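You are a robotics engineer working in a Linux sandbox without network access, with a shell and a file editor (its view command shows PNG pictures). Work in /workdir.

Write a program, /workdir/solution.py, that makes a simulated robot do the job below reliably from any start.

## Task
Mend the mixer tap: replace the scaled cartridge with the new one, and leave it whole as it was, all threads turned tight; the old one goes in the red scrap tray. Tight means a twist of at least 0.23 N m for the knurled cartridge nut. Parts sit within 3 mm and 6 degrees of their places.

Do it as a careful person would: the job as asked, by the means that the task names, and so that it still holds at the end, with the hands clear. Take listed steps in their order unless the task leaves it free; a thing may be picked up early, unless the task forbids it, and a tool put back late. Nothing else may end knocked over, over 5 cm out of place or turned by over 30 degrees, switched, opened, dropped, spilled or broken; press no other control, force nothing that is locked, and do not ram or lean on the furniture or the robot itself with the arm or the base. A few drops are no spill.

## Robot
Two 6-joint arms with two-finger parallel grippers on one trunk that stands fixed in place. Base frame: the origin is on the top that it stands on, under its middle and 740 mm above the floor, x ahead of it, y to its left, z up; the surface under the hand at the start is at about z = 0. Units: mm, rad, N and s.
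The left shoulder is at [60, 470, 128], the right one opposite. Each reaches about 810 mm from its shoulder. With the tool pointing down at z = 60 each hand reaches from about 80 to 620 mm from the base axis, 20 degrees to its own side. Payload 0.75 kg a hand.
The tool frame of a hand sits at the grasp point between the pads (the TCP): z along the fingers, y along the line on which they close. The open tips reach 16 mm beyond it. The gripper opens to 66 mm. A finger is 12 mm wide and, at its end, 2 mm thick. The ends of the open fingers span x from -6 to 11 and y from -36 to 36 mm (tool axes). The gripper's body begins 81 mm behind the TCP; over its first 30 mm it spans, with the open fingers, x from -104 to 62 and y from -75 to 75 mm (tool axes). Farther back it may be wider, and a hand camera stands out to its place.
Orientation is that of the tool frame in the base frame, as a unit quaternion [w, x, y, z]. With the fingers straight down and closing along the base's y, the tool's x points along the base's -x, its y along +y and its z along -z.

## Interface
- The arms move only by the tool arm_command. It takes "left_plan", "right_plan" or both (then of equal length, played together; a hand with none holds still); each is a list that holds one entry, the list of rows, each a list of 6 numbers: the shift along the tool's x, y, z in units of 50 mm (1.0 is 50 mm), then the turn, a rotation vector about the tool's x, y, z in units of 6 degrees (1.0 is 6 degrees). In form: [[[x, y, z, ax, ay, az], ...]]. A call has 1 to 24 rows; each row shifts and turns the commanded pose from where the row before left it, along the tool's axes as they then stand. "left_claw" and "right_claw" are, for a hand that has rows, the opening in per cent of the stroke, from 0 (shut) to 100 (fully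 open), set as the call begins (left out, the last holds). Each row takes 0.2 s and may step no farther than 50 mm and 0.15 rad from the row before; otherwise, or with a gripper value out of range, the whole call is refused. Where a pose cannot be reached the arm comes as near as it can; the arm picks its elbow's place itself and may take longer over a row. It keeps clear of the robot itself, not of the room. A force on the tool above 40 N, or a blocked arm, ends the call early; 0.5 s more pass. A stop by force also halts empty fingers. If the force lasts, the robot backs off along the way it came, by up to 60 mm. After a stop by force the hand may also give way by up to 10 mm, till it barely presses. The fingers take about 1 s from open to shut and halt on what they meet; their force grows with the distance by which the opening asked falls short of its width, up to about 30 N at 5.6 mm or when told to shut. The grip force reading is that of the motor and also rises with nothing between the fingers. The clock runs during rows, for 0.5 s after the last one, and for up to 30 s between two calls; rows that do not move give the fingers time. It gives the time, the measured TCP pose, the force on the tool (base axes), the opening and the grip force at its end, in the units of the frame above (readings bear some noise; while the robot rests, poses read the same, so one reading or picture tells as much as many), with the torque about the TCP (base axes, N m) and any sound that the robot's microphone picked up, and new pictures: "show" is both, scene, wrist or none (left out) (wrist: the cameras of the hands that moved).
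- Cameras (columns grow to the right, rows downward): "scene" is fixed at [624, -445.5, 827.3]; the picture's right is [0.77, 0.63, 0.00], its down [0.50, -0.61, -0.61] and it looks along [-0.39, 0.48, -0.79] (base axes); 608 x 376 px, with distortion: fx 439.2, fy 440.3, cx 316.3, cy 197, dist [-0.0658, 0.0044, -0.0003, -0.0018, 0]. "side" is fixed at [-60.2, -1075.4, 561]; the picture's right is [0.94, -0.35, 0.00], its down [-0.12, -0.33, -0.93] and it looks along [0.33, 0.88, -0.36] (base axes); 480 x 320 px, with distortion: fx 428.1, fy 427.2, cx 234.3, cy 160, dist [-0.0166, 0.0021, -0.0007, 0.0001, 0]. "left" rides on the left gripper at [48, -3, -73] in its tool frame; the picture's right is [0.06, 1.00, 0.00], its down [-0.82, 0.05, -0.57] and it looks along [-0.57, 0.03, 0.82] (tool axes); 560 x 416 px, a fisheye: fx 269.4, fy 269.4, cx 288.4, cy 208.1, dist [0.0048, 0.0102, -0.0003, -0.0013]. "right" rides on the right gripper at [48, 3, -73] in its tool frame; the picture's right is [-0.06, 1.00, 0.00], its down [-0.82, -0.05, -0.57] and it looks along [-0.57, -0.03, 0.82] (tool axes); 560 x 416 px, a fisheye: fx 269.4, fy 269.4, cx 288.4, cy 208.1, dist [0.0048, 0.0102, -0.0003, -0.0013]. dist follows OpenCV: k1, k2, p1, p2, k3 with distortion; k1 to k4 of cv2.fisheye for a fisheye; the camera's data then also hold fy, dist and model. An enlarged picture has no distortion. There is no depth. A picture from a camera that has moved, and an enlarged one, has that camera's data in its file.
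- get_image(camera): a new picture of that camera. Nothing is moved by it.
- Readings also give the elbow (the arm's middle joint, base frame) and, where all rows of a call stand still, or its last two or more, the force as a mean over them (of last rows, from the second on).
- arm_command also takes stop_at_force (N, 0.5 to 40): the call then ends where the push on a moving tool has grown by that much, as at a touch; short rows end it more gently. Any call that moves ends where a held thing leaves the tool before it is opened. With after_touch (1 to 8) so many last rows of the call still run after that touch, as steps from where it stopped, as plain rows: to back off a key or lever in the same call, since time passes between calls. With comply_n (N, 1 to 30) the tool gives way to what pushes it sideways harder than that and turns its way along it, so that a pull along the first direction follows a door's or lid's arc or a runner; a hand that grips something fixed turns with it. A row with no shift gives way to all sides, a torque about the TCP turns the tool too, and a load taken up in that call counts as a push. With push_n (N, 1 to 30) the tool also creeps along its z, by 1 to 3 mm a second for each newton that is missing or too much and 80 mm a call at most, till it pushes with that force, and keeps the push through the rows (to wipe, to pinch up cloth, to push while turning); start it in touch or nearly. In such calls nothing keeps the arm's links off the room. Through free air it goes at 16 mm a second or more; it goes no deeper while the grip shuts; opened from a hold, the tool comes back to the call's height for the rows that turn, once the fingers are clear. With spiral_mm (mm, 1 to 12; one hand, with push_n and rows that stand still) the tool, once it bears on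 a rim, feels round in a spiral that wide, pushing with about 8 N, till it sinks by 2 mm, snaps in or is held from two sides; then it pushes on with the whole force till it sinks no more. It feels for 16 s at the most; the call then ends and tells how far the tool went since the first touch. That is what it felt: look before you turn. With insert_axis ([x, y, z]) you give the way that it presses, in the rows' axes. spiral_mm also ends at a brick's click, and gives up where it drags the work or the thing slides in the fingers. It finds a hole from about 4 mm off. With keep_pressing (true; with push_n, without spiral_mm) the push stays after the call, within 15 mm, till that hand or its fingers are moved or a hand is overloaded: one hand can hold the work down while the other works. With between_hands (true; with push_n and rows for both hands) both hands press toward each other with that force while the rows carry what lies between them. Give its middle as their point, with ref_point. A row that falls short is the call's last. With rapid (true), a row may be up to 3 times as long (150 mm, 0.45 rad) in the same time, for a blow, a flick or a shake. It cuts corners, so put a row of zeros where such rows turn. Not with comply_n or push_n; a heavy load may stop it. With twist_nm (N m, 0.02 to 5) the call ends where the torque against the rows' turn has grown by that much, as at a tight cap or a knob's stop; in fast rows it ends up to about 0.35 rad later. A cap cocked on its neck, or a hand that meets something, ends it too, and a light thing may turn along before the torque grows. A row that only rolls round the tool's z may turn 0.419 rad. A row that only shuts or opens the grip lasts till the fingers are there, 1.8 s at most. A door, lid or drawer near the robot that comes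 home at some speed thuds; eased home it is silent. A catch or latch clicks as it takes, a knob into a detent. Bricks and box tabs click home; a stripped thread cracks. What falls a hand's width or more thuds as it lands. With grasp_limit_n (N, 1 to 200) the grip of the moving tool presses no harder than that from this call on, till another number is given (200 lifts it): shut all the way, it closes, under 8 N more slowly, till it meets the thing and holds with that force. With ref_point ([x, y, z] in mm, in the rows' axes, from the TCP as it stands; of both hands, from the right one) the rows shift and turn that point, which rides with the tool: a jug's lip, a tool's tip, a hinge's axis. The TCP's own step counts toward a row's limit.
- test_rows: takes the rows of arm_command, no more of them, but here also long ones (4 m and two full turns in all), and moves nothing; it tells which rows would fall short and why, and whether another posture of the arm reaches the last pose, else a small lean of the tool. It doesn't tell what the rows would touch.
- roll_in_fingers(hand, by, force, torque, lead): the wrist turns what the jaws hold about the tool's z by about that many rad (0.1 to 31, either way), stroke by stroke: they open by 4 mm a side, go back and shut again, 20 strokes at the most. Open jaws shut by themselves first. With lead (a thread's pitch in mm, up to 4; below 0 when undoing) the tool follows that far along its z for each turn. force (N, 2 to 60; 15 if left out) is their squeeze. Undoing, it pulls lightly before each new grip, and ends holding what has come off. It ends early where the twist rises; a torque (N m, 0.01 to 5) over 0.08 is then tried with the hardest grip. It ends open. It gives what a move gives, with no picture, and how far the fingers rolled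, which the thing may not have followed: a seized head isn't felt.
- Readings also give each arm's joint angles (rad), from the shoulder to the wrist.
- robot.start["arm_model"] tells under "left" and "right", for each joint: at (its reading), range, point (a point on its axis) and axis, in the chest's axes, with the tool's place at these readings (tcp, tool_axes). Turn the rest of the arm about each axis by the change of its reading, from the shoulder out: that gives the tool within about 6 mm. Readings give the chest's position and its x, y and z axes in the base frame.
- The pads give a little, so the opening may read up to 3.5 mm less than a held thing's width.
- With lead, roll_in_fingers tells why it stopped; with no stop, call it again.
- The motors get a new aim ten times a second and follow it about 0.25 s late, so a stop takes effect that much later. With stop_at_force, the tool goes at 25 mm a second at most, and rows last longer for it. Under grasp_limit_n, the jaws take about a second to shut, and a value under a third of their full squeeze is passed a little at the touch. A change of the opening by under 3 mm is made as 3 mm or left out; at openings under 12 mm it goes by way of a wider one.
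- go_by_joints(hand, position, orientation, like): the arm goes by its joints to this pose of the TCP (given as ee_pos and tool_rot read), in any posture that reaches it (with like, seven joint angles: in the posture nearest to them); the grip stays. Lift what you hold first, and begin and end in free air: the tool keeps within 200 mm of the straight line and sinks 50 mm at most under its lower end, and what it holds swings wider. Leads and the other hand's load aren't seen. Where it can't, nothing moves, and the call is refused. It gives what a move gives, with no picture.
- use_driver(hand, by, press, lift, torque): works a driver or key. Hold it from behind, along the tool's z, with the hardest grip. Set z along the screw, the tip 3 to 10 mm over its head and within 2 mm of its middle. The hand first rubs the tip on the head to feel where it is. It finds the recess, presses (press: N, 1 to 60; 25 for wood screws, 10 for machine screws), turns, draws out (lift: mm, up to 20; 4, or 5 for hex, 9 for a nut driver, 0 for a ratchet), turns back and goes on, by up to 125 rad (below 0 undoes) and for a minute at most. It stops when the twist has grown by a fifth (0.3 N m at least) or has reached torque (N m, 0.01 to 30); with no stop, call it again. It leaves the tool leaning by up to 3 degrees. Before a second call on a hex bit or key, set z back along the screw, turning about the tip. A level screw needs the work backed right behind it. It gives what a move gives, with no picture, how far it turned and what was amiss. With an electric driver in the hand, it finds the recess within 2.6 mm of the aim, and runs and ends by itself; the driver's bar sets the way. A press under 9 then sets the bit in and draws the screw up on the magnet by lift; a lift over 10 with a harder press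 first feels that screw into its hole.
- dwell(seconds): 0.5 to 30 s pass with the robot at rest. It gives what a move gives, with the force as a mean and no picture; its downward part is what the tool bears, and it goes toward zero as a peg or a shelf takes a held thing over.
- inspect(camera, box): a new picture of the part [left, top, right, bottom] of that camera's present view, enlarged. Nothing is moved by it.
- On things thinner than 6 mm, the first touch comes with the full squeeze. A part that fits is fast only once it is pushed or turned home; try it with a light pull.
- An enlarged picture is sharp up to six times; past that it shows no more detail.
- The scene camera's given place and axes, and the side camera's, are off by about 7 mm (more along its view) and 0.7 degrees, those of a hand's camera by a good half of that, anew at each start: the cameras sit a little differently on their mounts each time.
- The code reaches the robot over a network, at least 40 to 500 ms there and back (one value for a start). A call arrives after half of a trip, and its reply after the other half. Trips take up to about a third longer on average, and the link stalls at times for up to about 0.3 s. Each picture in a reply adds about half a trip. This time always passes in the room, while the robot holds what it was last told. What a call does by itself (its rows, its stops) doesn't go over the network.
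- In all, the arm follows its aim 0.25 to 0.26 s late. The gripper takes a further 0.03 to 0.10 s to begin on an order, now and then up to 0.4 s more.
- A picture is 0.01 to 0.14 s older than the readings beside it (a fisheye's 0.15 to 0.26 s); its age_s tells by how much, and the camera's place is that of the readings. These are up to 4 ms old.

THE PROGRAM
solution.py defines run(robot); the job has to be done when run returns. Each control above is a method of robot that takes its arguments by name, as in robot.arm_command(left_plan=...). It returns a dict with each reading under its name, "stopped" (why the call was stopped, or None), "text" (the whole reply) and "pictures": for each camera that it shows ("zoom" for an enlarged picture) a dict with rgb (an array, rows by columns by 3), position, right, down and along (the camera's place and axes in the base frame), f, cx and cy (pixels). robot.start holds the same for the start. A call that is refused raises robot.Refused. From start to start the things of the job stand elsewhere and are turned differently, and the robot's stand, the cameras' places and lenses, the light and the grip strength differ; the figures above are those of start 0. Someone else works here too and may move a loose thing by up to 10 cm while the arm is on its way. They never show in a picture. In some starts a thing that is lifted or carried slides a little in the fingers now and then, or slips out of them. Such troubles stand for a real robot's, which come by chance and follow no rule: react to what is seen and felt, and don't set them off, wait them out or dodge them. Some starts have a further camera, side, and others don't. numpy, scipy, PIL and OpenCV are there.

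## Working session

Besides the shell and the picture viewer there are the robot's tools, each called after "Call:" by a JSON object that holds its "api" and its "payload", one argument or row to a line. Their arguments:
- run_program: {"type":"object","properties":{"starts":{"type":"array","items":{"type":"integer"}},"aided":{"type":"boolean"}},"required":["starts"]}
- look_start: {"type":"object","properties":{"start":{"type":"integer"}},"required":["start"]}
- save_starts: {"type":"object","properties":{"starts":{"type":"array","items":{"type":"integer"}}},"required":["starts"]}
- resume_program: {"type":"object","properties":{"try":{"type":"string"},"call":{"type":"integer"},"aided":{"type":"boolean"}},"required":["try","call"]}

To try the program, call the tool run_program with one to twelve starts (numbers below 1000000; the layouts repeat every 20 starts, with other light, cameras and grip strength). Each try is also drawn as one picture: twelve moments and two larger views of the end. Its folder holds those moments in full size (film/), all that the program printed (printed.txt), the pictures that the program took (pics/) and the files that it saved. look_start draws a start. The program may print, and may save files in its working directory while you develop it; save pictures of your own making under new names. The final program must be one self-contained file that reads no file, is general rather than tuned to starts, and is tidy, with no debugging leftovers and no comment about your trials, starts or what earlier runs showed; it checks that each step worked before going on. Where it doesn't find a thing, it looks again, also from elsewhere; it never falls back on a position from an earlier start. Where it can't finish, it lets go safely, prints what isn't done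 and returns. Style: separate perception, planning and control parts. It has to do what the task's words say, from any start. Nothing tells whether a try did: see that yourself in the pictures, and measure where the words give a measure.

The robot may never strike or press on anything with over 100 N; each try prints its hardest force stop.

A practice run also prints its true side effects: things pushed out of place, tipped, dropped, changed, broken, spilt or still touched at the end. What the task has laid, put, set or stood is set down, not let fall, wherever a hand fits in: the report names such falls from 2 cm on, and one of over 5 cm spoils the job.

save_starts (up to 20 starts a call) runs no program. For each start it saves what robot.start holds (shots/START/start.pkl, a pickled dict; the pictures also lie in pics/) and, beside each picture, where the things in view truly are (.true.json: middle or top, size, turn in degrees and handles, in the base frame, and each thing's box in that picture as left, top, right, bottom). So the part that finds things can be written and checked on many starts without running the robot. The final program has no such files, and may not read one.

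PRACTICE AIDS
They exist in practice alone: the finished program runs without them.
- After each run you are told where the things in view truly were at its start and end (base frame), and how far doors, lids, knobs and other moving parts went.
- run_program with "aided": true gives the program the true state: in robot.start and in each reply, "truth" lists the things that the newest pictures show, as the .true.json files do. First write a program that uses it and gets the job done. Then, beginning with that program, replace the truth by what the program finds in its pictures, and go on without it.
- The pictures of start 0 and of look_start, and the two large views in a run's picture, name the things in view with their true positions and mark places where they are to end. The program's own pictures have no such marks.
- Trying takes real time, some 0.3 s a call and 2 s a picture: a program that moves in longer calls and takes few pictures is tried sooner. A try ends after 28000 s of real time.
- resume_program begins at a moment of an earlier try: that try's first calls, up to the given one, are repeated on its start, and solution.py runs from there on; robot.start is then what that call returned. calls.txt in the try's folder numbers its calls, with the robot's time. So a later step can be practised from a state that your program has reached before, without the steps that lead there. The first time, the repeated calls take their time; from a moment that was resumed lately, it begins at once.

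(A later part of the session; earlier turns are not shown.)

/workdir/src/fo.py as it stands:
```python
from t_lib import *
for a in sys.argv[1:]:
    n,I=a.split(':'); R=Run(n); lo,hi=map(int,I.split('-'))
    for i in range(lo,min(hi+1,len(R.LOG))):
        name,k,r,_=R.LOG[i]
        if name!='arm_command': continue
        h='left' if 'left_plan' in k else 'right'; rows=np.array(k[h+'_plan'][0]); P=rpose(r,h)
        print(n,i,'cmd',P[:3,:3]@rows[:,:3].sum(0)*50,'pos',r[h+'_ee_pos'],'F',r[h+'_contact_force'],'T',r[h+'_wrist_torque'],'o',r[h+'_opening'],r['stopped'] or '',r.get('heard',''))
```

```bash
cd /workdir; sed -n '14,75p' runs/025_start11/trace.txt | cut -c1-210; cd src; python3 fo.py 25_11:24-36 25_11:50-62 25_11:76-86 25_11:100-110 | cut -c1-170
```

```text
11     locate W b 0.99/124 t 0.82/149 d[-0.2  0.2  0.2 -0.   0.   0.1] tap [0.  0.9] -0.0
12     measure new cartridge 0.26 [-206.  -15.    9.] y34 t0.0 d[0. 0. 0. 0. 0. 0.]
12     recognise(camera,new cartridge) [-192.  -15.   25.] False
13     travel(left hand,[-70. 130. 200.]) miss [ 0.2  0.6 -3.1  0.5 -0.1  0.6] q [ 1.32  0.05  1.6  -0.03  1.5   0.69]
15     locate W b 0.99/166 t 0.73/169 d[ 0.7 -0.4 -0.5 -0.1  0.   0. ] tap [-0.2  0.2] -0.1
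16     measure new cartridge 0.97 [-13.  223.9   9. ] y37 t0.0 d[-1.  -1.1  0.   0.   0.   2.6]
16     recognise(camera,new cartridge) [-18. 219.  25.] True
16 move(lever)
16   pick(lever)
16     approach(left hand,lever,[ 1.8 -0.5 22.8])
18       travel(left hand,[  1.6  -0.3 207.8],64) miss [ 0.1 -0.4 -0.4 -0.2  0.1  0.3] q [ 1.3   0.57  0.81 -0.14  1.72  1.  ]
21       locate W b 0.99/161 t 0.82/334 d[-0.9 -1.   0.   0.  -0.  -0.1] tap [-0.3 -0.2] -0.5
21       measure lever 0.80 [  0.1  -0.3 145. ] y-1 t0.4 d[ 0.4 -0.  -0.  -0.  -0.4 -0.1]
24       creep [  1.9  -0.8 185.8] True: 0.6/23/0.3 1.5/6/0.8 0.6/1/1.3 0.9/-3/1.8
26       locate z b 0.96/22 t 0.83/165 d[-0.2 -0.3 -0.   0.   0.1 -0. ] tap [-0.3 -0.2] -0.5
26       measure lever 0.88 [  0.2  -0.3 144.8] y-1 t0.3 d[ 0.1 -0.  -0.2 -0.2  0.1 -0.1]
29       creep [  2.   -0.8 167.6] True: 0.8/14/1.8 0.4/11/1.8 0.6/5/1.9 0.6/-0/2.0
30     set_fingers(0) -> 38.2 at [  2.1  -1.2 166.3]
35     creep [  0.2  -0.3 150.8] False: 0.0/-6/0.0 0.2/-6/0.5[F-11] 0.1/-6/0.5[F-13] 0.2/-6/0.9[F-19] 0.4/-6/1.4[F-24]
36     set_fingers(64) -> 64.2 at [  2.5  -0.7 162.7]
36 PRINT Trying again: the lever does not come free
36 recover()
37   set_fingers(66) -> 64.2 at [  2.6  -0.9 162.6]
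42   creep [  2.6  -0.9 202.6] True: 0.0/-40/0.0 1.3/-31/0.3 0.7/-20/0.3 0.1/-8/1.0 0.5/-1/1.3 0.1/0/1.2
42 move(lever)
42   pick(lever)
42     approach(left hand,lever,[ 1.8 -0.5 22.8])
43       travel(left hand,[  2.3  -0.6 207.6],64) miss [-1.7  1.2  6.2 -0.7  0.1  0.3] q [ 1.29  0.58  0.81 -0.14  1.71  0.99]
46       locate W b 1.00/152 t 0.84/343 d[ 1.3  0.7  0.1 -0.   0.1  0.2] tap [0.6 0.4] -0.4
46       measure lever 0.83 [  1.2   0.4 144.9] y-1 t0.2 d[-0.1 -0.1  0.1  0.  -0.3 -0. ]
47       creep [  3.   -0.1 185.7] True: 2.3/16/0.8 0.7/1/0.5
49       locate z b 1.00/24 t 0.84/169 d[ 0.2  0.1  0.1 -0.   0.  -0.1] tap [0.6 0.4] -0.4
49       measure lever 0.91 [  1.2   0.4 144.7] y-1 t0.2 d[-0.1 -0.  -0.1 -0.1  0.1 -0.1]
53       creep [  3.   -0.1 167.5] True: 0.9/19/0.5 0.6/15/0.5 0.3/8/0.5 0.5/5/0.4 0.5/-1/0.4
54     set_fingers(0) -> 38.0 at [  2.5   0.2 164.3]
61       !! stops so far: 1, the hardest at 40 N | stopped in row 2 (left hand): the force on the tool passed its limit at 40 N (the readings are from after the stop); the commanded pose is now the measured one
61     creep [  1.2   0.4 150.7] False: 0.0/-6/0.0 0.5/-6/0.5[F-10] 0.5/-6/0.5[F-16] 0.6/-6/0.5[F-11] 0.2/-6/0.2[F-11] 0.6/-6/0.5[F-9] 0.7/-6/0.5[F-11] 0.7/-6/0.6
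62       !! stops so far: 1, the hardest at 40 N
62     set_fingers(64) -> 64.0 at [  1.8   0.1 164.6]
62 PRINT Trying again: the lever does not come free
62 recover()
63     !! stops so far: 1, the hardest at 40 N
63   set_fingers(66) -> 64.0 at [  1.8   0.1 164.6]
64     !! stops so far: 1, the hardest at 40 N
65     !! stops so far: 1, the hardest at 40 N
66     !! stops so far: 1, the hardest at 40 N
67     !! stops so far: 1, the hardest at 40 N
67   creep [  1.8   0.1 199.6] True: 0.0/-35/0.0 0.8/-26/0.2 0.3/-15/0.2 0.6/-5/0.4 0.3/5/1.0
67 move(lever)
67   pick(lever)
67     approach(left hand,lever,[ 1.7 -0.9 22.8])
68         !! stops so far: 1, the hardest at 40 N
68       travel(left hand,[  2.2  -0.8 207.8],64) miss [ 2.1  0.8  3.4 -0.4 -0.3  0.1] q [ 1.29  0.55  0.86 -0.12  1.67  0.74]
71       locate W b 0.98/210 t 0.74/300 d[-1.9 -0.6  0.2  0.2 -0.5  0.1] tap [-1.  -0.4] 0.4
71       measure lever 0.79 [ -0.5  -0.5 145. ] y-0 t0.5 d[ 0.5  0.1 -0.  -0.2 -0.   0.3]
72         !! stops so far: 1, the hardest at 40 N
72       creep [  1.1  -1.5 185.8] True: 2.3/19/1.2 0.2/-0/0.4
74       locate z b 1.00/37 t 0.74/117 d[ 0.2 -0.4  0.1 -0.   0.2  0.2] tap [-1.  -0.4] 0.4
74       measure lever 0.79 [ -0.7  -0.4 145. ] y-0 t0.2 d[-0.2  0.1  0.   0.2  0.5 -0.3]
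75         !! stops so far: 1, the hardest at 40 N
76         !! stops so far: 1, the hardest at 40 N
77         !! stops so far: 1, the hardest at 40 N
25_11 24 cmd [-0.14  0.48 -0.92] pos [227.2, -17.4, 181.9] F [2.1, -7.3, 5.4] T [0.22, 0.18, -0.01] o 66.0  
25_11 27 cmd [-1.05 -0.92 -5.92] pos [226.6, -17.9, 178.3] F [1.3, -3.3, 5.1] T [0.26, -0.02, 0.02] o 66.0  
25_11 28 cmd [ 0.36 -0.11 -5.82] pos [227.5, -18.3, 172.2] F [0.8, -5.5, 5.3] T [0.27, 0.0, 0.08] o 66.0  
25_11 29 cmd [-0.51  0.26 -5.08] pos [226.9, -18.6, 166.7] F [1.1, -5.1, 5.2] T [0.27, 0.0, 0.04] o 66.0  
25_11 30 cmd [0. 0. 0.] pos [227.1, -18.5, 165.7] F [0.0, -1.5, 5.9] T [0.07, -0.14, 0.05] o 38.2  
25_11 31 cmd [-0.01 -0.04  5.77] pos [227.3, -18.5, 165.7] F [-5.2, 16.6, -11.0] T [-0.54, -0.18, 0.03] o 38.2  
25_11 32 cmd [-0.17 -0.05  3.98] pos [227.3, -18.5, 165.6] F [-4.3, 13.1, -13.4] T [-0.57, -0.23, 0.09] o 38.2  
25_11 33 cmd [-0.13 -0.07  3.98] pos [227.1, -18.6, 165.8] F [-4.7, 18.0, -18.7] T [-0.78, -0.22, 0.11] o 38.2  
25_11 34 cmd [ 0.11 -0.13  4.01] pos [227.1, -18.6, 166.1] F [-6.0, 20.4, -23.9] T [-0.66, -0.2, 0.19] o 38.2  
25_11 35 cmd [  0.52   0.18 -15.51] pos [227.5, -18.4, 165.7] F [3.8, -16.6, 12.1] T [0.51, 0.19, 0.26] o 38.2  
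25_11 36 cmd [0. 0. 0.] pos [227.5, -18.0, 162.1] F [1.2, -6.9, 2.0] T [0.03, -0.03, 0.03] o 64.2  
25_11 50 cmd [-0.74 -0.41 -5.93] pos [226.5, -17.5, 181.9] F [5.1, -15.7, 3.0] T [0.12, 0.12, -0.01] o 64.2  
25_11 51 cmd [ 0.17 -0.56 -5.96] pos [226.6, -17.9, 174.8] F [7.0, -20.9, 3.8] T [0.21, 0.14, 0.0] o 64.2  
25_11 52 cmd [ 0.16 -0.17 -5.96] pos [226.3, -18.3, 171.6] F [5.5, -16.2, 4.3] T [0.13, -0.06, 0.03] o 64.2  
25_11 53 cmd [ 0.49  0.2  -4.81] pos [226.4, -18.3, 166.1] F [5.6, -18.7, 4.1] T [0.25, 0.03, 0.07] o 64.2  
25_11 54 cmd [0. 0. 0.] pos [226.4, -17.8, 163.5] F [5.8, -20.1, 3.5] T [0.25, 0.09, 0.02] o 38.0  
25_11 55 cmd [-0.04  0.2   4.43] pos [226.8, -17.5, 163.5] F [1.6, -3.2, -9.6] T [0.07, 0.05, 0.09] o 38.0  
25_11 56 cmd [-0.47 -0.2   3.86] pos [226.8, -17.5, 163.5] F [0.3, 3.8, -16.1] T [-0.45, -0.1, 0.1] o 38.0  
25_11 57 cmd [-0.46 -0.21  3.86] pos [226.8, -17.4, 163.5] F [2.7, -10.6, -11.4] T [0.04, -0.15, 0.2] o 38.0  
25_11 58 cmd [-0.47 -0.29  3.86] pos [226.2, -17.7, 163.5] F [6.1, -18.5, -10.6] T [0.2, 0.09, 0.22] o 38.0  
25_11 59 cmd [0.16 0.1  3.79] pos [225.9, -18.0, 163.4] F [7.2, -26.9, -9.3] T [0.44, -0.07, 0.25] o 38.0  
25_11 60 cmd [0.46 0.4  3.83] pos [225.8, -18.1, 163.6] F [9.9, -29.9, -10.6] T [0.32, 0.1, 0.18] o 38.0  
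25_11 61 cmd [0.55 0.42 3.89] pos [225.7, -18.1, 163.8] F [-2.1, 4.6, 0.4] T [0.01, 0.05, 0.02] o 38.0 stopped in row 2 (left hand): the force on the tool passed its limi
25_11 62 cmd [0. 0. 0.] pos [225.7, -17.9, 163.8] F [-1.6, 5.4, -2.6] T [-0.26, -0.06, -0.06] o 64.0  
25_11 76 cmd [-0.13  0.29 -5.97] pos [226.8, -18.6, 172.1] F [6.1, -22.2, 4.1] T [0.24, 0.18, 0.05] o 64.0  
25_11 77 cmd [-0.88  0.11 -5.67] pos [225.9, -17.6, 166.5] F [6.4, -22.2, 4.3] T [0.26, -0.01, 0.04] o 64.0  
25_11 78 cmd [0. 0. 0.] pos [225.5, -18.1, 166.7] F [3.2, -9.9, 1.1] T [0.23, -0.27, 0.06] o 39.2  
25_11 79 cmd [-0.06  0.18  3.83] pos [225.5, -18.1, 166.7] F [-0.4, -3.0, -8.3] T [-0.21, -0.27, 0.02] o 39.2  
25_11 80 cmd [-0.06  0.18  3.83] pos [225.4, -18.0, 166.7] F [4.0, -11.9, -3.7] T [-0.03, 0.0, 0.07] o 39.2  
25_11 81 cmd [0.05 0.14 3.79] pos [225.4, -18.0, 166.7] F [7.9, -26.0, 0.6] T [0.43, 0.01, 0.03] o 39.2  
25_11 82 cmd [0.04 0.13 3.79] pos [225.6, -17.8, 166.7] F [8.3, -26.0, -3.3] T [0.28, 0.16, 0.03] o 39.2  
25_11 83 cmd [-0.18 -0.06  3.75] pos [225.7, -17.3, 166.5] F [5.5, -21.0, -9.0] T [-0.1, -0.39, 0.14] o 39.2  
25_11 84 cmd [-0.24 -0.55  3.73] pos [225.6, -17.0, 166.7] F [7.2, -22.4, -9.8] T [0.17, -0.02, 0.14] o 39.2  
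25_11 85 cmd [-0.11 -0.82  3.73] pos [225.6, -17.4, 166.7] F [-1.0, 3.9, -0.1] T [0.0, -0.14, 0.04] o 39.2 stopped in row 2 (left hand): the force on the tool passed its 
25_11 86 cmd [0. 0. 0.] pos [225.5, -17.2, 166.7] F [-1.3, 5.1, -1.3] T [-0.25, -0.15, -0.02] o 64.0  
25_11 100 cmd [ 0.44 -0.37 -5.94] pos [226.2, -17.8, 172.7] F [0.5, -3.5, 5.1] T [0.21, 0.12, 0.0] o 64.0  
25_11 101 cmd [ 0.25  0.34 -5.61] pos [225.9, -17.3, 165.0] F [1.9, -7.7, 5.7] T [0.23, 0.15, 0.02] o 64.0  
25_11 102 cmd [0. 0. 0.] pos [225.6, -17.7, 163.0] F [2.1, -10.3, 5.5] T [0.32, 0.17, 0.02] o 38.2  
25_11 103 cmd [ 0.03 -0.06  5.78] pos [225.6, -17.8, 163.0] F [-3.5, 16.6, -13.0] T [-0.8, -0.21, -0.12] o 38.0  
25_11 104 cmd [-0.02  0.13  3.98] pos [225.5, -17.8, 163.1] F [-3.5, 16.7, -18.3] T [-0.8, -0.19, -0.11] o 38.2  
25_11 105 cmd [ 0.16 -0.02  4.  ] pos [225.8, -16.8, 163.8] F [-4.8, 18.8, -20.6] T [-0.68, -0.33, 0.07] o 38.2  
25_11 106 cmd [-0.26 -1.12  4.05] pos [226.1, -17.2, 172.4] F [-2.9, 6.9, -6.5] T [-0.29, -0.07, -0.02] o 38.2  pop
25_11 107 cmd [-0.64 -0.36  9.99] pos [225.1, -18.0, 181.9] F [-2.0, 8.2, -7.9] T [-0.28, 0.0, -0.09] o 38.2  
25_11 108 cmd [0.17 0.52 9.98] pos [225.0, -17.8, 193.9] F [-2.5, 10.3, -8.7] T [-0.25, 0.0, -0.06] o 38.2  
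25_11 109 cmd [0.18 0.43 9.11] pos [224.8, -17.2, 201.6] F [-3.7, 9.4, -8.5] T [-0.28, -0.03, -0.02] o 38.2  
25_11 110 cmd [ 0.45 -0.29  1.43] pos [224.8, -17.5, 203.2] F [-2.0, 5.2, -7.4] T [-0.1, -0.01, -0.02] o 38.2  
```

```bash
cd /workdir; sed -n '/tighten/,/move(cover/p' runs/025_start0/trace.txt | grep -v 'set_fingers(54)' | cut -c1-190
```

```text
376 tighten()
381   travel(right hand,[  0.   -1.1 200. ],66) miss [ 0.5 -1.9  0.4  0.5  0.2 -0. ] q [ 0.98  0.54  0.89  0.    1.47 -0.01]
384   locate W b 1.00/226 t 0.87/389 d[ 0.1 -1.1 -0.2  0.  -0.1 -0.3] tap [-0.  -0.5] -0.3
384   measure nut 0.67 [ -0.9  -1.3 114.2] y-1 t0.0 d[-0.9 -0.8  1.2  0.   0.   0. ]
385   travel(right hand,[ -0.   -0.5 160. ]) miss [ 1.3 -1.6  0.2 -0.1  0.  -0. ] q [ 0.98  0.74  0.66  0.01  1.7  -0.02]
385   grip_nut(right hand,2.7,0.5)
386     roll(2.68,0.4) q6 -2.697 Tz 0.00 at [ -0.9   1.7 157.6]
389     locate W b 0.99/160 t 0.86/541 d[-0.4  0.1 -0.1 -0.2  0.3 -0.1] tap [0.1 0.1] -0.3
389     measure nut 0.83 [ -0.1   0.  113.1] y-0 t0.0 d[-0.2 -0.1 -1.1  0.   0.   0. ]
393     creep [ -0.5  -0.2 137.6] True: 2.2/20/0.7 0.8/16/1.1 0.6/12/1.8 1.6/8/1.5 0.3/-0/2.4
394     set_fingers(0) -> 39.6 at [ -0.7  -0.6 135.2]
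397   roll(-5.4,0.1) q6 2.688 Tz 0.09 at [  0.3  -0.9 134.1]
398   grip_nut(right hand,2.7,0.5)
399     roll(5.4,0.4) q6 -2.696 Tz -0.01 at [  0.8  -1.1 131.5]
402     locate W b 0.99/102 t 0.86/500 d[ 0.2  0.4  0.1 -0.   0.   0. ] tap [0.3 0.1] -0.0
402     measure nut 0.87 [  0.2  -0.  111.2] y-0 t0.0 d[-0.  -0.1 -0.6  0.   0.   0. ]
404     creep [ -0.2  -0.2 135.7] True: 1.3/-4/3.2 1.1/3/0.6 0.3/3/0.4
405     set_fingers(0) -> 39.4 at [ -0.5  -0.1 138.7]
408   roll(-5.4,0.1) q6 2.700 Tz 0.03 at [  0.6  -1.5 138. ]
409   grip_nut(right hand,2.7,0.5)
410     roll(5.41,0.4) q6 -2.697 Tz -0.03 at [ -0.3   0.2 141.3]
413     locate W b 1.00/131 t 0.86/515 d[-0.2  0.   0.  -0.  -0.2  0. ] tap [ 1.  -0.8] -1.4
413     measure nut 0.85 [  0.7  -0.9 110. ] y-1 t0.0 d[-0.3 -0.   0.1  0.   0.   0. ]
420     creep [  0.3  -1.1 134.5] True: 1.4/7/0.4 0.9/-0/0.9 1.2/1/0.9 0.8/1/0.8 0.7/-1/0.6 0.2/2/0.7 0.9/2/0.8 0.4/-5/0.7
421     set_fingers(0) -> 39.4 at [  0.6  -1.  129.5]
424   roll(-5.4,0.1) q6 2.695 Tz 0.04 at [  1.1  -2.1 128.7]
425   grip_nut(right hand,2.7,0.5)
426     roll(5.4,0.4) q6 -2.690 Tz 0.00 at [ -0.3  -1.  131.1]
429     locate W b 1.00/107 t 0.86/489 d[ 0.   0.7 -0.   0.1  0.  -0. ] tap [ 1.5 -1.4] -2.1
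429     measure nut 0.78 [  1.5  -1.3 108.9] y-2 t0.0 d[0.  0.  0.2 0.  0.  0. ]
432     creep [  1.   -1.6 133.4] True: 1.8/-2/0.8 1.5/-4/0.4 0.2/-3/0.3 0.1/0/0.5
433     set_fingers(0) -> 39.4 at [  0.4  -1.6 133.8]
435     !! stopped in row 6 (right hand): the torque grew by the amount asked; the commanded pose is now the measured one
435   roll(-5.4,0.1) q6 0.139 Tz -0.44 at [  6.3  -5.7 133.7]
436   grip_nut(right hand,0.3,3)
437     roll(0.396,0.4) q6 -0.301 Tz 0.01 at [  6.2  -5.4 134.4]
440     locate W b 0.99/145 t 0.26/103 d[-0.2  0.5 -0.1  0.1 -0.3 -0.1] tap [ 1.8 -1.3] -1.2
440     measure nut 0.09 [  1.8  -1.3 108. ] y-1 t0.0 d[0. 0. 0. 0. 0. 0.]
440 PRINT Trying again: the nut is not to be seen on the tap
440 recover()
441   set_fingers(66) -> 66.0 at [  6.4  -4.4 133.3]
446   creep [  6.4  -4.4 173.3] True: 0.0/-40/0.0 1.2/-27/0.2 0.7/-14/0.6 0.7/-4/1.1 0.0/-3/0.6 0.1/0/0.4
446 tighten()
447   travel(right hand,[  1.8  -1.3 200. ],66) miss [-0.8 -1.2  3.1  0.1  0.1  0.1] q [ 0.97  0.54  0.9   0.01  1.46 -0.02]
450   locate W b 1.00/226 t 0.27/119 d[ 2.7 -1.   0.5 -0.   0.5  0. ] tap [ 2.6 -1.8] -0.1
450   measure nut 0.31 [  2.6  -1.8 108. ] y-0 t0.0 d[0. 0. 0. 0. 0. 0.]
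451   travel(right hand,[  2.6  -1.8 160. ]) miss [-0.   1.1 -3.9  0.   0.3  0.2] q [ 0.97  0.72  0.69  0.    1.69 -0.02]
451   grip_nut(right hand,2.7,0.5)
452     roll(2.68,0.4) q6 -2.703 Tz -0.04 at [  3.   -1.5 159.7]
455     locate W b 0.98/163 t 0.20/131 d[-1.8 -0.5 -0.3 -0.1 -0.1 -0. ] tap [ 2.5 -2.5] 0.5
455     measure nut 0.20 [  2.5  -2.5 108. ] y0 t0.0 d[0. 0. 0. 0. 0. 0.]
455 PRINT Trying again: the nut is not to be seen on the tap
455 recover()
456   set_fingers(66) -> 66.0 at [  1.1  -2.3 158. ]
457   creep [  1.1  -2.3 168. ] True: 0.0/-10/0.0 1.1/4/0.4
457 tighten()
459   travel(right hand,[  2.5  -2.5 200. ],66) miss [ 0.9 -0.4 -0.6 -0.2  0.  -0.3] q [ 0.97  0.53  0.92  0.01  1.45 -0.03]
462   locate W b 1.00/227 t 0.34/153 d[ 1.3 -0.1  0.2  0.2 -0.2  0.1] tap [ 2.8 -3.1] 0.2
462   measure nut 0.17 [  2.8  -3.1 108. ] y0 t0.0 d[0. 0. 0. 0. 0. 0.]
463   travel(right hand,[  2.8  -3.1 160. ]) miss [-1.7 -0.7 -2.1 -0.1  0.1  0.4] q [ 0.97  0.74  0.67  0.01  1.7  -0.01]
463   grip_nut(right hand,2.7,0.5)
464     roll(2.69,0.4) q6 -2.698 Tz -0.01 at [  5.1  -1.9 157.9]
467     locate W b 0.98/162 t 0.23/149 d[-0.6  0.4 -1.1 -0.3  0.4  0. ] tap [ 3.4 -4.4] -0.9
467     measure nut 0.20 [  3.4  -4.4 108. ] y-1 t0.0 d[0. 0. 0. 0. 0. 0.]
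467 PRINT Trying again: the nut is not to be seen on the tap
467 recover()
468   set_fingers(66) -> 66.0 at [  4.5  -1.3 156.2]
469   creep [  4.5  -1.3 171.2] True: 0.0/-15/0.0 1.8/1/0.4
469 tighten()
471   travel(right hand,[  3.4  -4.4 200. ],66) miss [-1.1 -0.3 -0.4  0.1 -0.   0.4] q [ 0.97  0.53  0.92  0.    1.46 -0.01]
474   locate W b 0.99/225 t 0.32/144 d[ 0.4  0.   1.2  0.2 -0.3 -0.1] tap [ 4.9 -4.8] -3.3
474   measure nut 0.82 [  6.1  -6.  108.3] y-3 t0.0 d[ 1.2 -1.2  0.3  0.   0.   0. ]
475   travel(right hand,[  4.9  -4.8 160. ]) miss [ 1.7 -0.  -2.  -0.2  0.  -0.2] q [ 0.96  0.72  0.71  0.01  1.68 -0.03]
475   grip_nut(right hand,2.7,0.5)
476     roll(2.67,0.4) q6 -2.695 Tz -0.04 at [  3.7  -4.1 160.4]
479     locate W b 1.00/162 t 0.87/547 d[-0.4 -0.2 -0.6 -0.2  0.2  0. ] tap [ 6.3 -6.1] -7.1
479     measure nut 0.84 [  6.1  -6.2 108.4] y-7 t0.0 d[-0.2 -0.1  0.1  0.   0.   0. ]
484     creep [  5.7  -6.4 132.9] True: 3.3/27/0.3 1.0/25/0.7 0.6/20/1.4 0.4/14/1.8 0.9/6/2.6 0.5/-2/0.9
485     set_fingers(0) -> 40.0 at [  5.7  -6.6 130.7]
486     !! stopped in row 3 (right hand): the torque grew by the amount asked; the commanded pose is now the measured one
486   roll(-5.4,0.1) q6 -2.677 Tz -0.21 at [  5.7  -6.7 130.7]
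487   grip_nut(right hand,0.3,3)
488     roll(-2.39,0.4) q6 -0.310 Tz -0.01 at [  5.6  -7.  129.8]
491     locate W b 0.99/143 t 0.86/346 d[-0.1 -0.1 -0.4  0.4 -0.1  0.1] tap [ 6.2 -6.5] -7.1
491     measure nut 0.83 [  6.1  -6.6 108. ] y-7 t0.0 d[-0.1 -0.1 -0.   0.   0.   0. ]
492     creep [  7.1  -3.7 132.5] True: 3.7/-3/0.5 0.1/2/1.1
493     set_fingers(0) -> 39.8 at [  7.3  -3.2 134.9]
494   roll(-0.025,0.025) q6 -0.307 Tz 0.24 at [  7.3  -3.2 134.9]
495   roll(-0.025,0.025) q6 -0.285 Tz 0.35 at [  7.4  -3.2 134.9]
496   roll(-0.025,0.025) q6 -0.272 Tz 0.37 at [  7.4  -3.3 134.9]
497   roll(-0.025,0.025) q6 -0.253 Tz 0.47 at [  7.5  -3.2 134.9]
498   set_fingers(66) -> 65.8 at [  7.9  -2.3 135. ]
499   roll(-0.209,0.4) q6 -0.002 Tz 0.02 at [  7.7  -1.9 134.9]
501   creep [  7.7  -1.9 159.9] True: 0.0/-25/0.0 2.6/-10/0.4 0.3/-0/0.3
501 move(cover)
```

```bash
cd /workdir; grep -v 'stops so far' runs/025_start16/trace.txt | awk '$1>=22 && $1<=48' | cut -c1-200; echo; grep -v 'stops so far' runs/025_start13/trace.txt | awk '($1>=252 && $1<=322) || $1>=515' | cut -c1-220
```

```text
22       creep [  1.9   0.3 185.4] True: 1.7/19/0.6 2.1/3/1.0 0.5/-3/1.7
24       locate z b 1.00/21 t 0.82/152 d[-0.4  0.3 -0.3 -0.1  0.1  0.1] tap [-0.3  0.8] 0.1
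24       measure lever 0.87 [ -0.1   0.7 144.9] y0 t0.3 d[-0.2 -0.1  0.2 -0.  -0.1 -0.3]
27       creep [  1.7   0.3 167.7] True: 0.9/14/1.9 0.4/11/1.9 0.9/4/2.1 0.8/-1/2.2
28     set_fingers(0) -> 38.3 at [  0.8  -0.1 166.3]
31       !! heard: pop
31     creep [ -0.1   0.7 150.9] True: 0.0/-6/0.0[F9] 0.1/-6/0.3[F-10] 0.2/-6/0.7[F-16] 0.1/1/0.6
36     creep [ -0.1   0.7 184.9] True: 0.1/-33/0.6 1.2/-21/0.4 1.1/-14/0.4 1.5/-2/0.3 1.1/-1/0.4 0.4/-1/0.5
36   place(left hand,lever)
37       !! heard: thud | stopped in row 18 (left hand): the held thing left the tool; the commanded pose is now the measured one
37 PRINT Trying again: the lever slipped out of the fingers
37 recover()
38   set_fingers(25) -> 25.1 at [ 54.8  96.6 167.6]
38 find(lever)
40   locate W b 0.93/101 t 0.89/201 d[ 0.1 -1.5  0.1  0.3  0.1 -0.1] tap [ 0.3 -1.3] 0.1
41   measure lever 0.82 [76.7 59.9  9. ] y-31 t0.0 d[-1.3 -1.1  0.   0.   0.  -8.2]
41   recognise(camera,lever) [78. 57. 25.] True
41 move(cover)
41   pick(cover)
41     approach(left hand,cover,[ 0.9 -1.6 30.3])
42       travel(left hand,[  1.2  -2.9 201.3],66) miss [ 0.2 -0.6  3.4 -0.6  0.1 -0.1] q [ 1.06  0.5   0.97 -0.05  1.56  0.02]
45       locate W b 1.00/210 t 0.88/374 d[ 1.4 -0.3 -0.5  0.   0.3 -0. ] tap [ 0.4 -0.6] -0.0
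45       measure cover 0.93 [  0.7  -0.9 106.9] y-0 t0.6 d[ 0.3 -0.3 -0.1 -0.4 -0.4  0. ]
48       creep [  1.7  -2.5 155.2] True: 1.1/43/0.5 0.2/23/1.2 0.2/3/1.5 0.5/-0/1.5

252     set_fingers(0) -> 6.8 at [88.5 23.5 64.5]
254     creep [90.1 25.6 64. ] True: 0.0/-55/0.0 4.4/-30/1.7 0.6/5/1.1
254   place(left hand,new cartridge)
256     travel(left hand,[ -0.9   0.8 196.5]) miss [ 0.6 -0.  -0.5  0.2  0.3  0.1] q [ 1.05  0.56  0.86 -0.02  1.7  -2.09]
259     locate W b 0.99/161 t 0.84/733 d[ 0.  -0.2  0.4 -0.1  0.3 -0. ] tap [1.6 1.2] 1.6
259     measure new cartridge 0.86 [  0.4  -0.  139. ] y-90 t0.7 d[-0.6  0.8  3.1 -0.4  0.3  1.7] inhand [1.6 0.2 8.6]
259     insert(left hand,new cartridge,[  0.   0. 101.])
263       creep [  1.6   1.2 127. ] True: 1.7/12/1.9 2.1/5/0.4 1.0/1/0.4 0.5/1/0.3 0.6/-1/0.3
265       locate z b 1.00/7 t 0.91/391 d[ 0.   0.2 -0.4  0.  -0.1  0. ] tap [1.6 1.2] 1.6
265       measure new cartridge 0.79 [  2.7   1.8 127. ] y-92 t0.5 d[ 0.5  0.  -1.2 -0.1  0.1  3.4] inhand [2.  0.1 7.4]
270       creep [  1.6   1.2 120. ] True: 1.3/7/3.4 0.8/4/0.7 0.8/0/0.7 1.5/1/0.5 1.6/1/0.4 0.5/1/0.3
277       creep [  1.6   1.2 101.5] True: 0.5/19/0.3 0.4/17/0.5 0.9/14/0.6 0.3/11/0.4 0.4/8/0.4 0.2/6/0.6 0.1/4/0.5 0.6/0/0.4
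278     set_fingers(32) -> 31.8 at [ -1.4   1.7 159.3]
281     creep [ -1.4   1.7 177.3] True: 0.0/-18/0.0 0.4/-13/0.7 1.6/-7/0.4 0.5/2/0.9
282     creep [ -1.9   1.5 201.3] True: 0.0/-22/0.0 1.0/2/0.7
284     locate z b 1.00/10 t 0.84/389 d[-0.9 -0.3  0.3 -0.1 -0.2 -0.1] tap [1.6 1.2] 1.6
284     measure new cartridge 0.86 [  1.    1.6 101.2] y-84 t0.5 d[-0.1 -0.  -0.6 -0.2  0.9  4.7]
284 PRINT Trying again: the new cartridge does not sit in its place
284 recover()
285   set_fingers(56.8) -> 56.8 at [ -2.1   1.2 203.7]
285 move(new cartridge)
285   pick(new cartridge)
285     approach(left hand,new cartridge,[ 1.9  0.  59.3])
286       travel(left hand,[  1.2  -0.3 200.5],32) miss [ 1.1  0.5  1.6 -0.2 -0.3  0.3] q [ 1.03  0.49  0.98  0.03  1.57 -0.46]
289       locate W b 1.00/139 t 0.83/684 d[-0.1 -0.4  0.3  0.2 -0.1 -0.1] tap [1.6 0.5] 1.3
289       measure new cartridge 0.82 [  1.6   0.5 100.2] y-86 t0.4 d[ 0.5 -0.4 -1.  -0.2 -0.8 -2.2]
291       creep [  1.7  -1.4 177.5] True: 1.8/22/2.1 1.3/5/0.4 0.9/-3/0.5
293       locate z b 1.00/38 t 0.79/311 d[ 0.1 -0.2 -0.   0.   0.1  0. ] tap [1.6 0.5] 1.3
293       measure new cartridge 0.80 [  1.4   0.3 100.5] y-85 t0.7 d[-0.2 -0.2  0.4 -0.4  0.2  1.2]
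297       creep [  1.6  -1.6 159.8] True: 0.9/15/1.2 0.5/13/0.5 0.7/5/0.6 1.0/3/0.7 0.6/-1/0.8
298     set_fingers(0) -> 6.8 at [  1.8  -1.3 158.5]
302     creep [  1.4   0.3 106.5] True: 0.0/-6/0.0 0.1/-6/0.0 0.2/-4/0.1 0.3/-3/0.2 0.3/4/1.2
305     creep [  1.4   0.3 140.5] True: 0.3/-30/1.2 2.0/-22/0.7 1.0/-10/1.3 1.2/-0/1.4
305   place(left hand,new cartridge)
306     travel(left hand,[  1.9  -1.9 198.9]) miss [-1.2  0.2 -0.7  0.   0.   0.1] q [ 1.01  0.51  0.94  0.05  1.59 -0.55]
309     locate W b 0.99/148 t 0.84/635 d[-0.4  1.   0.3 -0.1 -0.   0.2] tap [1.2 1.4] 1.5
309     measure new cartridge 0.75 [  2.5   0.8 141.7] y-88 t0.2 d[-0.2 -0.3  0.4  0.3  0.  -0.2] inhand [ 3.  -0.1  8. ]
309     insert(left hand,new cartridge,[  0.   0. 101.])
312       creep [  1.2   1.4 127. ] True: 1.4/15/0.2 0.8/9/0.9 0.9/2/1.6 1.5/-1/2.5
314       locate z b 1.00/47 t 0.90/332 d[-0.1  0.2 -0.1 -0.  -0.1 -0. ] tap [1.2 1.4] 1.5
314       measure new cartridge 0.71 [ -0.1   2.  124.7] y-90 t2.9 d[-0.2 -0.   0.9  0.2  0.6  1.7] inhand [ 2.3 -0.1  9. ]
318       creep [  1.2   1.4 120. ] True: 1.4/5/3.4 1.0/0/0.6 0.8/0/0.4 0.6/-0/0.5 0.7/-0/0.5
515       locate z b 0.69/9 t 0.82/114 d[ 1.   0.2 -0.7 -0.1  0.1  0.2] tap [4.5 7.2] 5.0
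515       measure lever 0.79 [  5.    7.3 166.2] y6 t1.9 d[ 0.1  0.1 -0.1 -0.   0.2 -0.1] inhand [2.  0.1 8.8]
520       creep [  4.5   7.2 162. ] True: 0.6/4/1.9 0.7/4/2.0 1.0/2/1.8 0.9/-1/2.1 0.7/-4/2.6 0.3/-3/1.1
528       creep [  4.5   7.2 145.5] False: 0.3/13/1.1 0.2/12/0.9 0.6/12/1.0 0.3/12/1.1 0.4/12/1.2[F10] 0.2/12/1.1 0.2/12/1.1[F12] 0.2/11/1.6[F15]
528       PRINT held up at lever 168.86454739743712
529         !! the left tool went since the first touch: [-1.0, 1.4, -12.8] | stopped in row 8 (left hand): it sank and bears again, or is held from two sides; the commanded pose is now the measured one
529       press(6) {'spiral_mm': 3} [  4.3   7.4 145.3] y6 t2.1
529       PRINT spiral to 145.3437997835166
530       press(12) {} [  4.4   7.3 145.2] y6 t3.0
530       PRINT pressed to 145.21249930884935
531     set_fingers(64) -> 64.0 at [  5.8   6.7 167.6]
534     creep [  5.8   6.7 185.6] True: 0.0/-18/0.0 2.5/-18/0.7 0.2/-9/0.3 0.2/-1/0.1
535     creep [  6.    6.5 206.8] True: 0.0/-22/0.0 0.6/1/0.6
537     locate z b 1.00/53 t 0.86/175 d[-0.7  0.3 -0.6 -0.1  0.  -0.5] tap [4.5 7.2] 5.0
537     measure lever 0.80 [  4.8   7.8 144.7] y6 t1.9 d[ 0.5  0.5 -0.5  1.1  0.5  0.3]
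```

```bash
cd /workdir; for s in 16 11 13; do echo == $s; sed -n '/tighten/,/move(cover/p' runs/025_start$s/trace.txt | grep -E 'roll\(-|measure' | cut -c1-100; done; grep -v 'stops so far' runs/025_start0/trace.txt | awk '($1>=318 && $1<=340) || ($1>=501 && $1<=512)' | cut -c1-170; cd src; python3 fo.py 25_16:32-38 | cut -c1-150
```

```text
== 16
312   measure nut 0.98 [  0.2   0.1 112.7] y1 t0.0 d[-0.  -0.  -0.3  0.   0.   0. ]
317     measure nut 0.72 [ -0.6  -0.5 113.6] y0 t0.0 d[-0.  -0.7  0.9  0.   0.   0. ]
326   roll(-5.4,0.1) q6 -2.698 Tz 0.09 at [ -0.7   0.6 134.1]
331     measure nut 0.86 [ -1.1   1.1 111.5] y0 t0.0 d[-0.3  0.  -0.8  0.   0.   0. ]
338   roll(-5.4,0.1) q6 -2.706 Tz 0.09 at [ -1.7   2.  131.6]
343     measure nut 0.86 [ -1.4   0.4 109.9] y-0 t0.0 d[-0.3 -0.1 -0.3  0.   0.   0. ]
353   roll(-5.4,0.1) q6 -2.699 Tz 0.06 at [ -2.3   0.8 133.4]
358     measure nut 0.88 [ -1.8   0.  108.6] y-0 t0.0 d[-0.3 -0.1  0.   0.   0.   0. ]
363     !! stopped in row 9 (left hand): the torque grew by the amount asked; the commanded pose is 
363   roll(-5.4,0.1) q6 -0.378 Tz -0.43 at [ -1.9   0.6 132.8]
368     measure nut 0.93 [ -1.    0.7 108.2] y-0 t0.0 d[-0.1 -0.1  0.2  0.   0.   0. ]
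374   roll(-0.025,0.025) q6 0.299 Tz 0.21 at [  1.3  -1.8 133.7]
375   roll(-0.025,0.025) q6 0.298 Tz 0.47 at [  1.3  -1.9 133.7]
377   roll(-0.251,0.4) q6 0.004 Tz 0.01 at [  1.   -2.5 134.5]
== 11
424   measure nut 0.66 [  1.    0.2 114.6] y1 t0.0 d[-0.1 -0.9  1.6  0.   0.   0. ]
429     measure nut 0.87 [  1.9   0.7 113. ] y0 t0.0 d[ 0.2  0.1 -1.7  0.   0.   0. ]
438   roll(-5.4,0.1) q6 2.684 Tz 0.09 at [  2.4  -0.8 133.8]
443     measure nut 0.85 [  1.1   0.1 111.2] y1 t0.0 d[-0.  -0.2 -0.4  0.   0.   0. ]
449   roll(-5.4,0.1) q6 2.707 Tz 0.03 at [  1.5  -0.4 135. ]
454     measure nut 0.84 [  1.2  -0.2 110. ] y1 t0.0 d[ 0.  -0.2  0.1  0.   0.   0. ]
465   roll(-5.4,0.1) q6 2.702 Tz 0.07 at [  1.5  -1.4 132.9]
470     measure nut 0.86 [  1.2  -0.4 108.8] y1 t0.0 d[ 0.1 -0.2  0.1  0.   0.   0. ]
473     !! stops so far: 2, the hardest at 40 N | stopped in row 9 (right hand): the torque grew by 
473   roll(-5.4,0.1) q6 0.392 Tz -0.48 at [  1.7   0.2 132.2]
478     measure nut 0.79 [  1.6   0.3 108. ] y0 t0.0 d[ 0.3 -0.  -0.   0.   0.   0. ]
482   roll(-0.025,0.025) q6 -0.302 Tz 0.21 at [  1.6   4.3 132.3]
483   roll(-0.025,0.025) q6 -0.300 Tz 0.47 at [  1.6   4.3 132.3]
485   roll(-0.248,0.4) q6 -0.012 Tz 0.01 at [  1.5   3.9 132.1]
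== 13
382   measure nut 0.96 [  2.2   1.7 113.2] y1 t0.0 d[ 0.2 -0.1  0.2  0.   0.   0. ]
387     measure nut 0.84 [  1.8   2.8 111.6] y1 t0.0 d[ 0.2  0.6 -1.5  0.   0.   0. ]
396   roll(-5.4,0.1) q6 -2.691 Tz 0.09 at [  0.5   2.9 131.9]
401     measure nut 0.88 [  1.7   1.4 111.2] y1 t0.0 d[0.2 0.2 0.8 0.  0.  0. ]
406   roll(-5.4,0.1) q6 -2.706 Tz 0.06 at [  2.1   2.7 136.1]
411     measure nut 0.82 [  2.7   2.  109.6] y2 t0.0 d[ 0.3  0.3 -0.2  0.   0.   0. ]
420   roll(-5.4,0.1) q6 -2.699 Tz 0.05 at [  2.6   4.3 131.3]
425     measure nut 0.83 [  4.2   2.6 108.7] y4 t0.0 d[0.3 0.  0.4 0.  0.  0. ]
429     !! stopped in row 6 (left hand): the torque grew by the amount asked; the commanded pose is 
429   roll(-5.4,0.1) q6 -0.087 Tz -0.46 at [  5.6   3.  132.4]
434     measure nut 0.88 [  4.9   3.2 108.2] y5 t0.0 d[ 0.1 -0.2  0.2  0.   0.   0. ]
437   roll(-0.025,0.025) q6 0.344 Tz 0.17 at [  7.4   1.  132.1]
438   roll(-0.025,0.025) q6 0.342 Tz 0.41 at [  7.4   1.  132.1]
439   roll(-0.025,0.025) q6 0.331 Tz 0.57 at [  7.4   0.9 132.1]
441   roll(-0.269,0.4) q6 0.008 Tz -0.01 at [  7.1   1.6 132.2]
320     creep [ -0.9   0.9 177.2] True: 0.0/-18/0.0 1.0/-13/0.3 0.4/-3/0.7 0.5/4/1.2
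321     creep [ -0.9   0.4 203.6] True: 0.0/-22/0.0 1.5/1/0.8
323     locate z b 1.00/83 t 0.86/282 d[-0.2  0.2 -0.1 -0.   0.  -0.1] tap [-0.   0.4] -0.3
323     measure new cartridge 0.80 [ 0.3  0.5 99.2] y-3 t0.6 d[ 0.6  0.  -3.3 -1.3 -0.  -2.3]
323 move(nut)
323   pick(nut)
323     approach(left hand,nut,[ 0.2  0.4 25. ])
325       travel(left hand,[-101.3  137.8   89.3],64.4) miss [-0.6  0.5 -0.7 -0.2 -0.2  0. ] q [ 0.92  0.08  1.99  0.36  0.78 -0.78]
328       locate W b 0.98/148 t 0.82/226 d[-1.5  0.9 -0.7 -0.4 -0.2  0.2] tap [0.2 0.1] 0.0
328       measure nut 0.00 [-101.3  137.4    9.3] y30 t0.9 d[0. 0. 0. 0. 0. 0.]
328 PRINT Trying again: the nut is not where it was
328 recover()
329   set_fingers(66) -> 64.9 at [-102.5  138.8   88. ]
329 move(nut)
329   pick(nut)
329     find(nut)
331       locate W b 0.96/94 t 0.75/148 d[-0.2 -0.5 -0.8 -0.2 -0.   0.1] tap [-0.   0.4] 0.4
332       measure nut 0.65 [-24.7 160.3   9. ] y0 t0.0 d[-0.7  1.3  0.   0.   0.   0. ]
332       recognise(camera,nut) [-30. 153.  25.] True
332     approach(left hand,nut,[-0.2  0.4 25. ])
333       travel(left hand,[-24.9 160.7  89. ],64.4) miss [ 1.9 -1.1  0.4  0.2 -0.1 -0. ] q [ 0.8   0.13  1.93  0.17  0.73 -0.26]
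336       locate W b 0.82/103 t 0.88/420 d[ 1.6  1.   1.4  0.5  0.2 -0.6] tap [ 0.4 -0.1] -0.6
336       measure nut 0.91 [-22.2 160.6   9. ] y0 t0.0 d[2.5 0.3 0.  0.  0.  0. ]
339       creep [-22.4 161.   52. ] True: 2.9/38/0.7 1.2/20/0.3 1.1/1/0.4 0.9/-2/0.3
501   creep [  7.7  -1.9 159.9] True: 0.0/-25/0.0 2.6/-10/0.4 0.3/-0/0.3
501 move(cover)
501   pick(cover)
501     approach(right hand,cover,[ 0.4  0.6 30.5])
504       travel(right hand,[  60.9 -238.5   94.9],66) miss [-0.8  0.6 -0.7 -0.4 -0.1  0.2] q [ 0.45  0.16  1.84  0.18  0.91 -0.71]
507       locate W b 1.00/172 t 0.40/2 d[-0.6 -0.7 -0.5 -0.3 -0.2  0.2] tap [ 6.5 -6.6] -7.3
507       measure cover 0.72 [  60.8 -240.1    9.5] y1 t0.9 d[ 0.3 -1.   0.   0.   0.   0. ]
509       creep [  61.2 -239.5   57.9] True: 0.4/36/0.1 0.3/17/0.3 0.5/0/0.3
511       locate z b 1.00/26 t 0.00/0 d[ 0.  0.  0. -0. -0.  0.] tap [ 6.5 -6.6] -7.3
511       measure cover 0.62 [  60.8 -240.3    9.5] y1 t0.9 d[-0.1 -0.2  0.   0.   0.   0. ]
25_16 32 cmd [-0.09  0.16  9.97] pos [323.5, 26.9, 183.2] F [-6.2, 11.4, -7.0] T [-0.35, -0.07, -0.05] o 38.3  
25_16 33 cmd [-1.84 -0.25  9.86] pos [321.4, 26.6, 190.6] F [-3.6, 8.1, -6.9] T [-0.29, -0.3, -0.01] o 38.3  
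25_16 34 cmd [0.87 0.55 9.95] pos [321.0, 27.2, 202.3] F [-5.5, 10.6, -8.2] T [-0.28, -0.23, -0.01] o 38.3  
25_16 35 cmd [ 1.37 -0.16  2.2 ] pos [321.3, 26.7, 203.5] F [-6.0, 8.2, -6.1] T [0.01, -0.13, 0.01] o 38.3  
25_16 36 cmd [1.11 0.27 0.7 ] pos [322.5, 27.4, 203.8] F [0.3, -0.8, -0.9] T [0.34, 0.08, 0.07] o 38.3  
25_16 37 cmd [ 58.82 148.25 -58.88] pos [376.3, 124.4, 165.9] F [-2.3, 2.2, -2.1] T [-0.14, -0.29, -0.04] o 0.0 stopped in row 18 (left hand): the hel
25_16 38 cmd [0. 0. 0.] pos [376.3, 124.4, 166.0] F [-1.5, 2.4, -1.2] T [-0.16, -0.27, -0.04] o 25.1  
```

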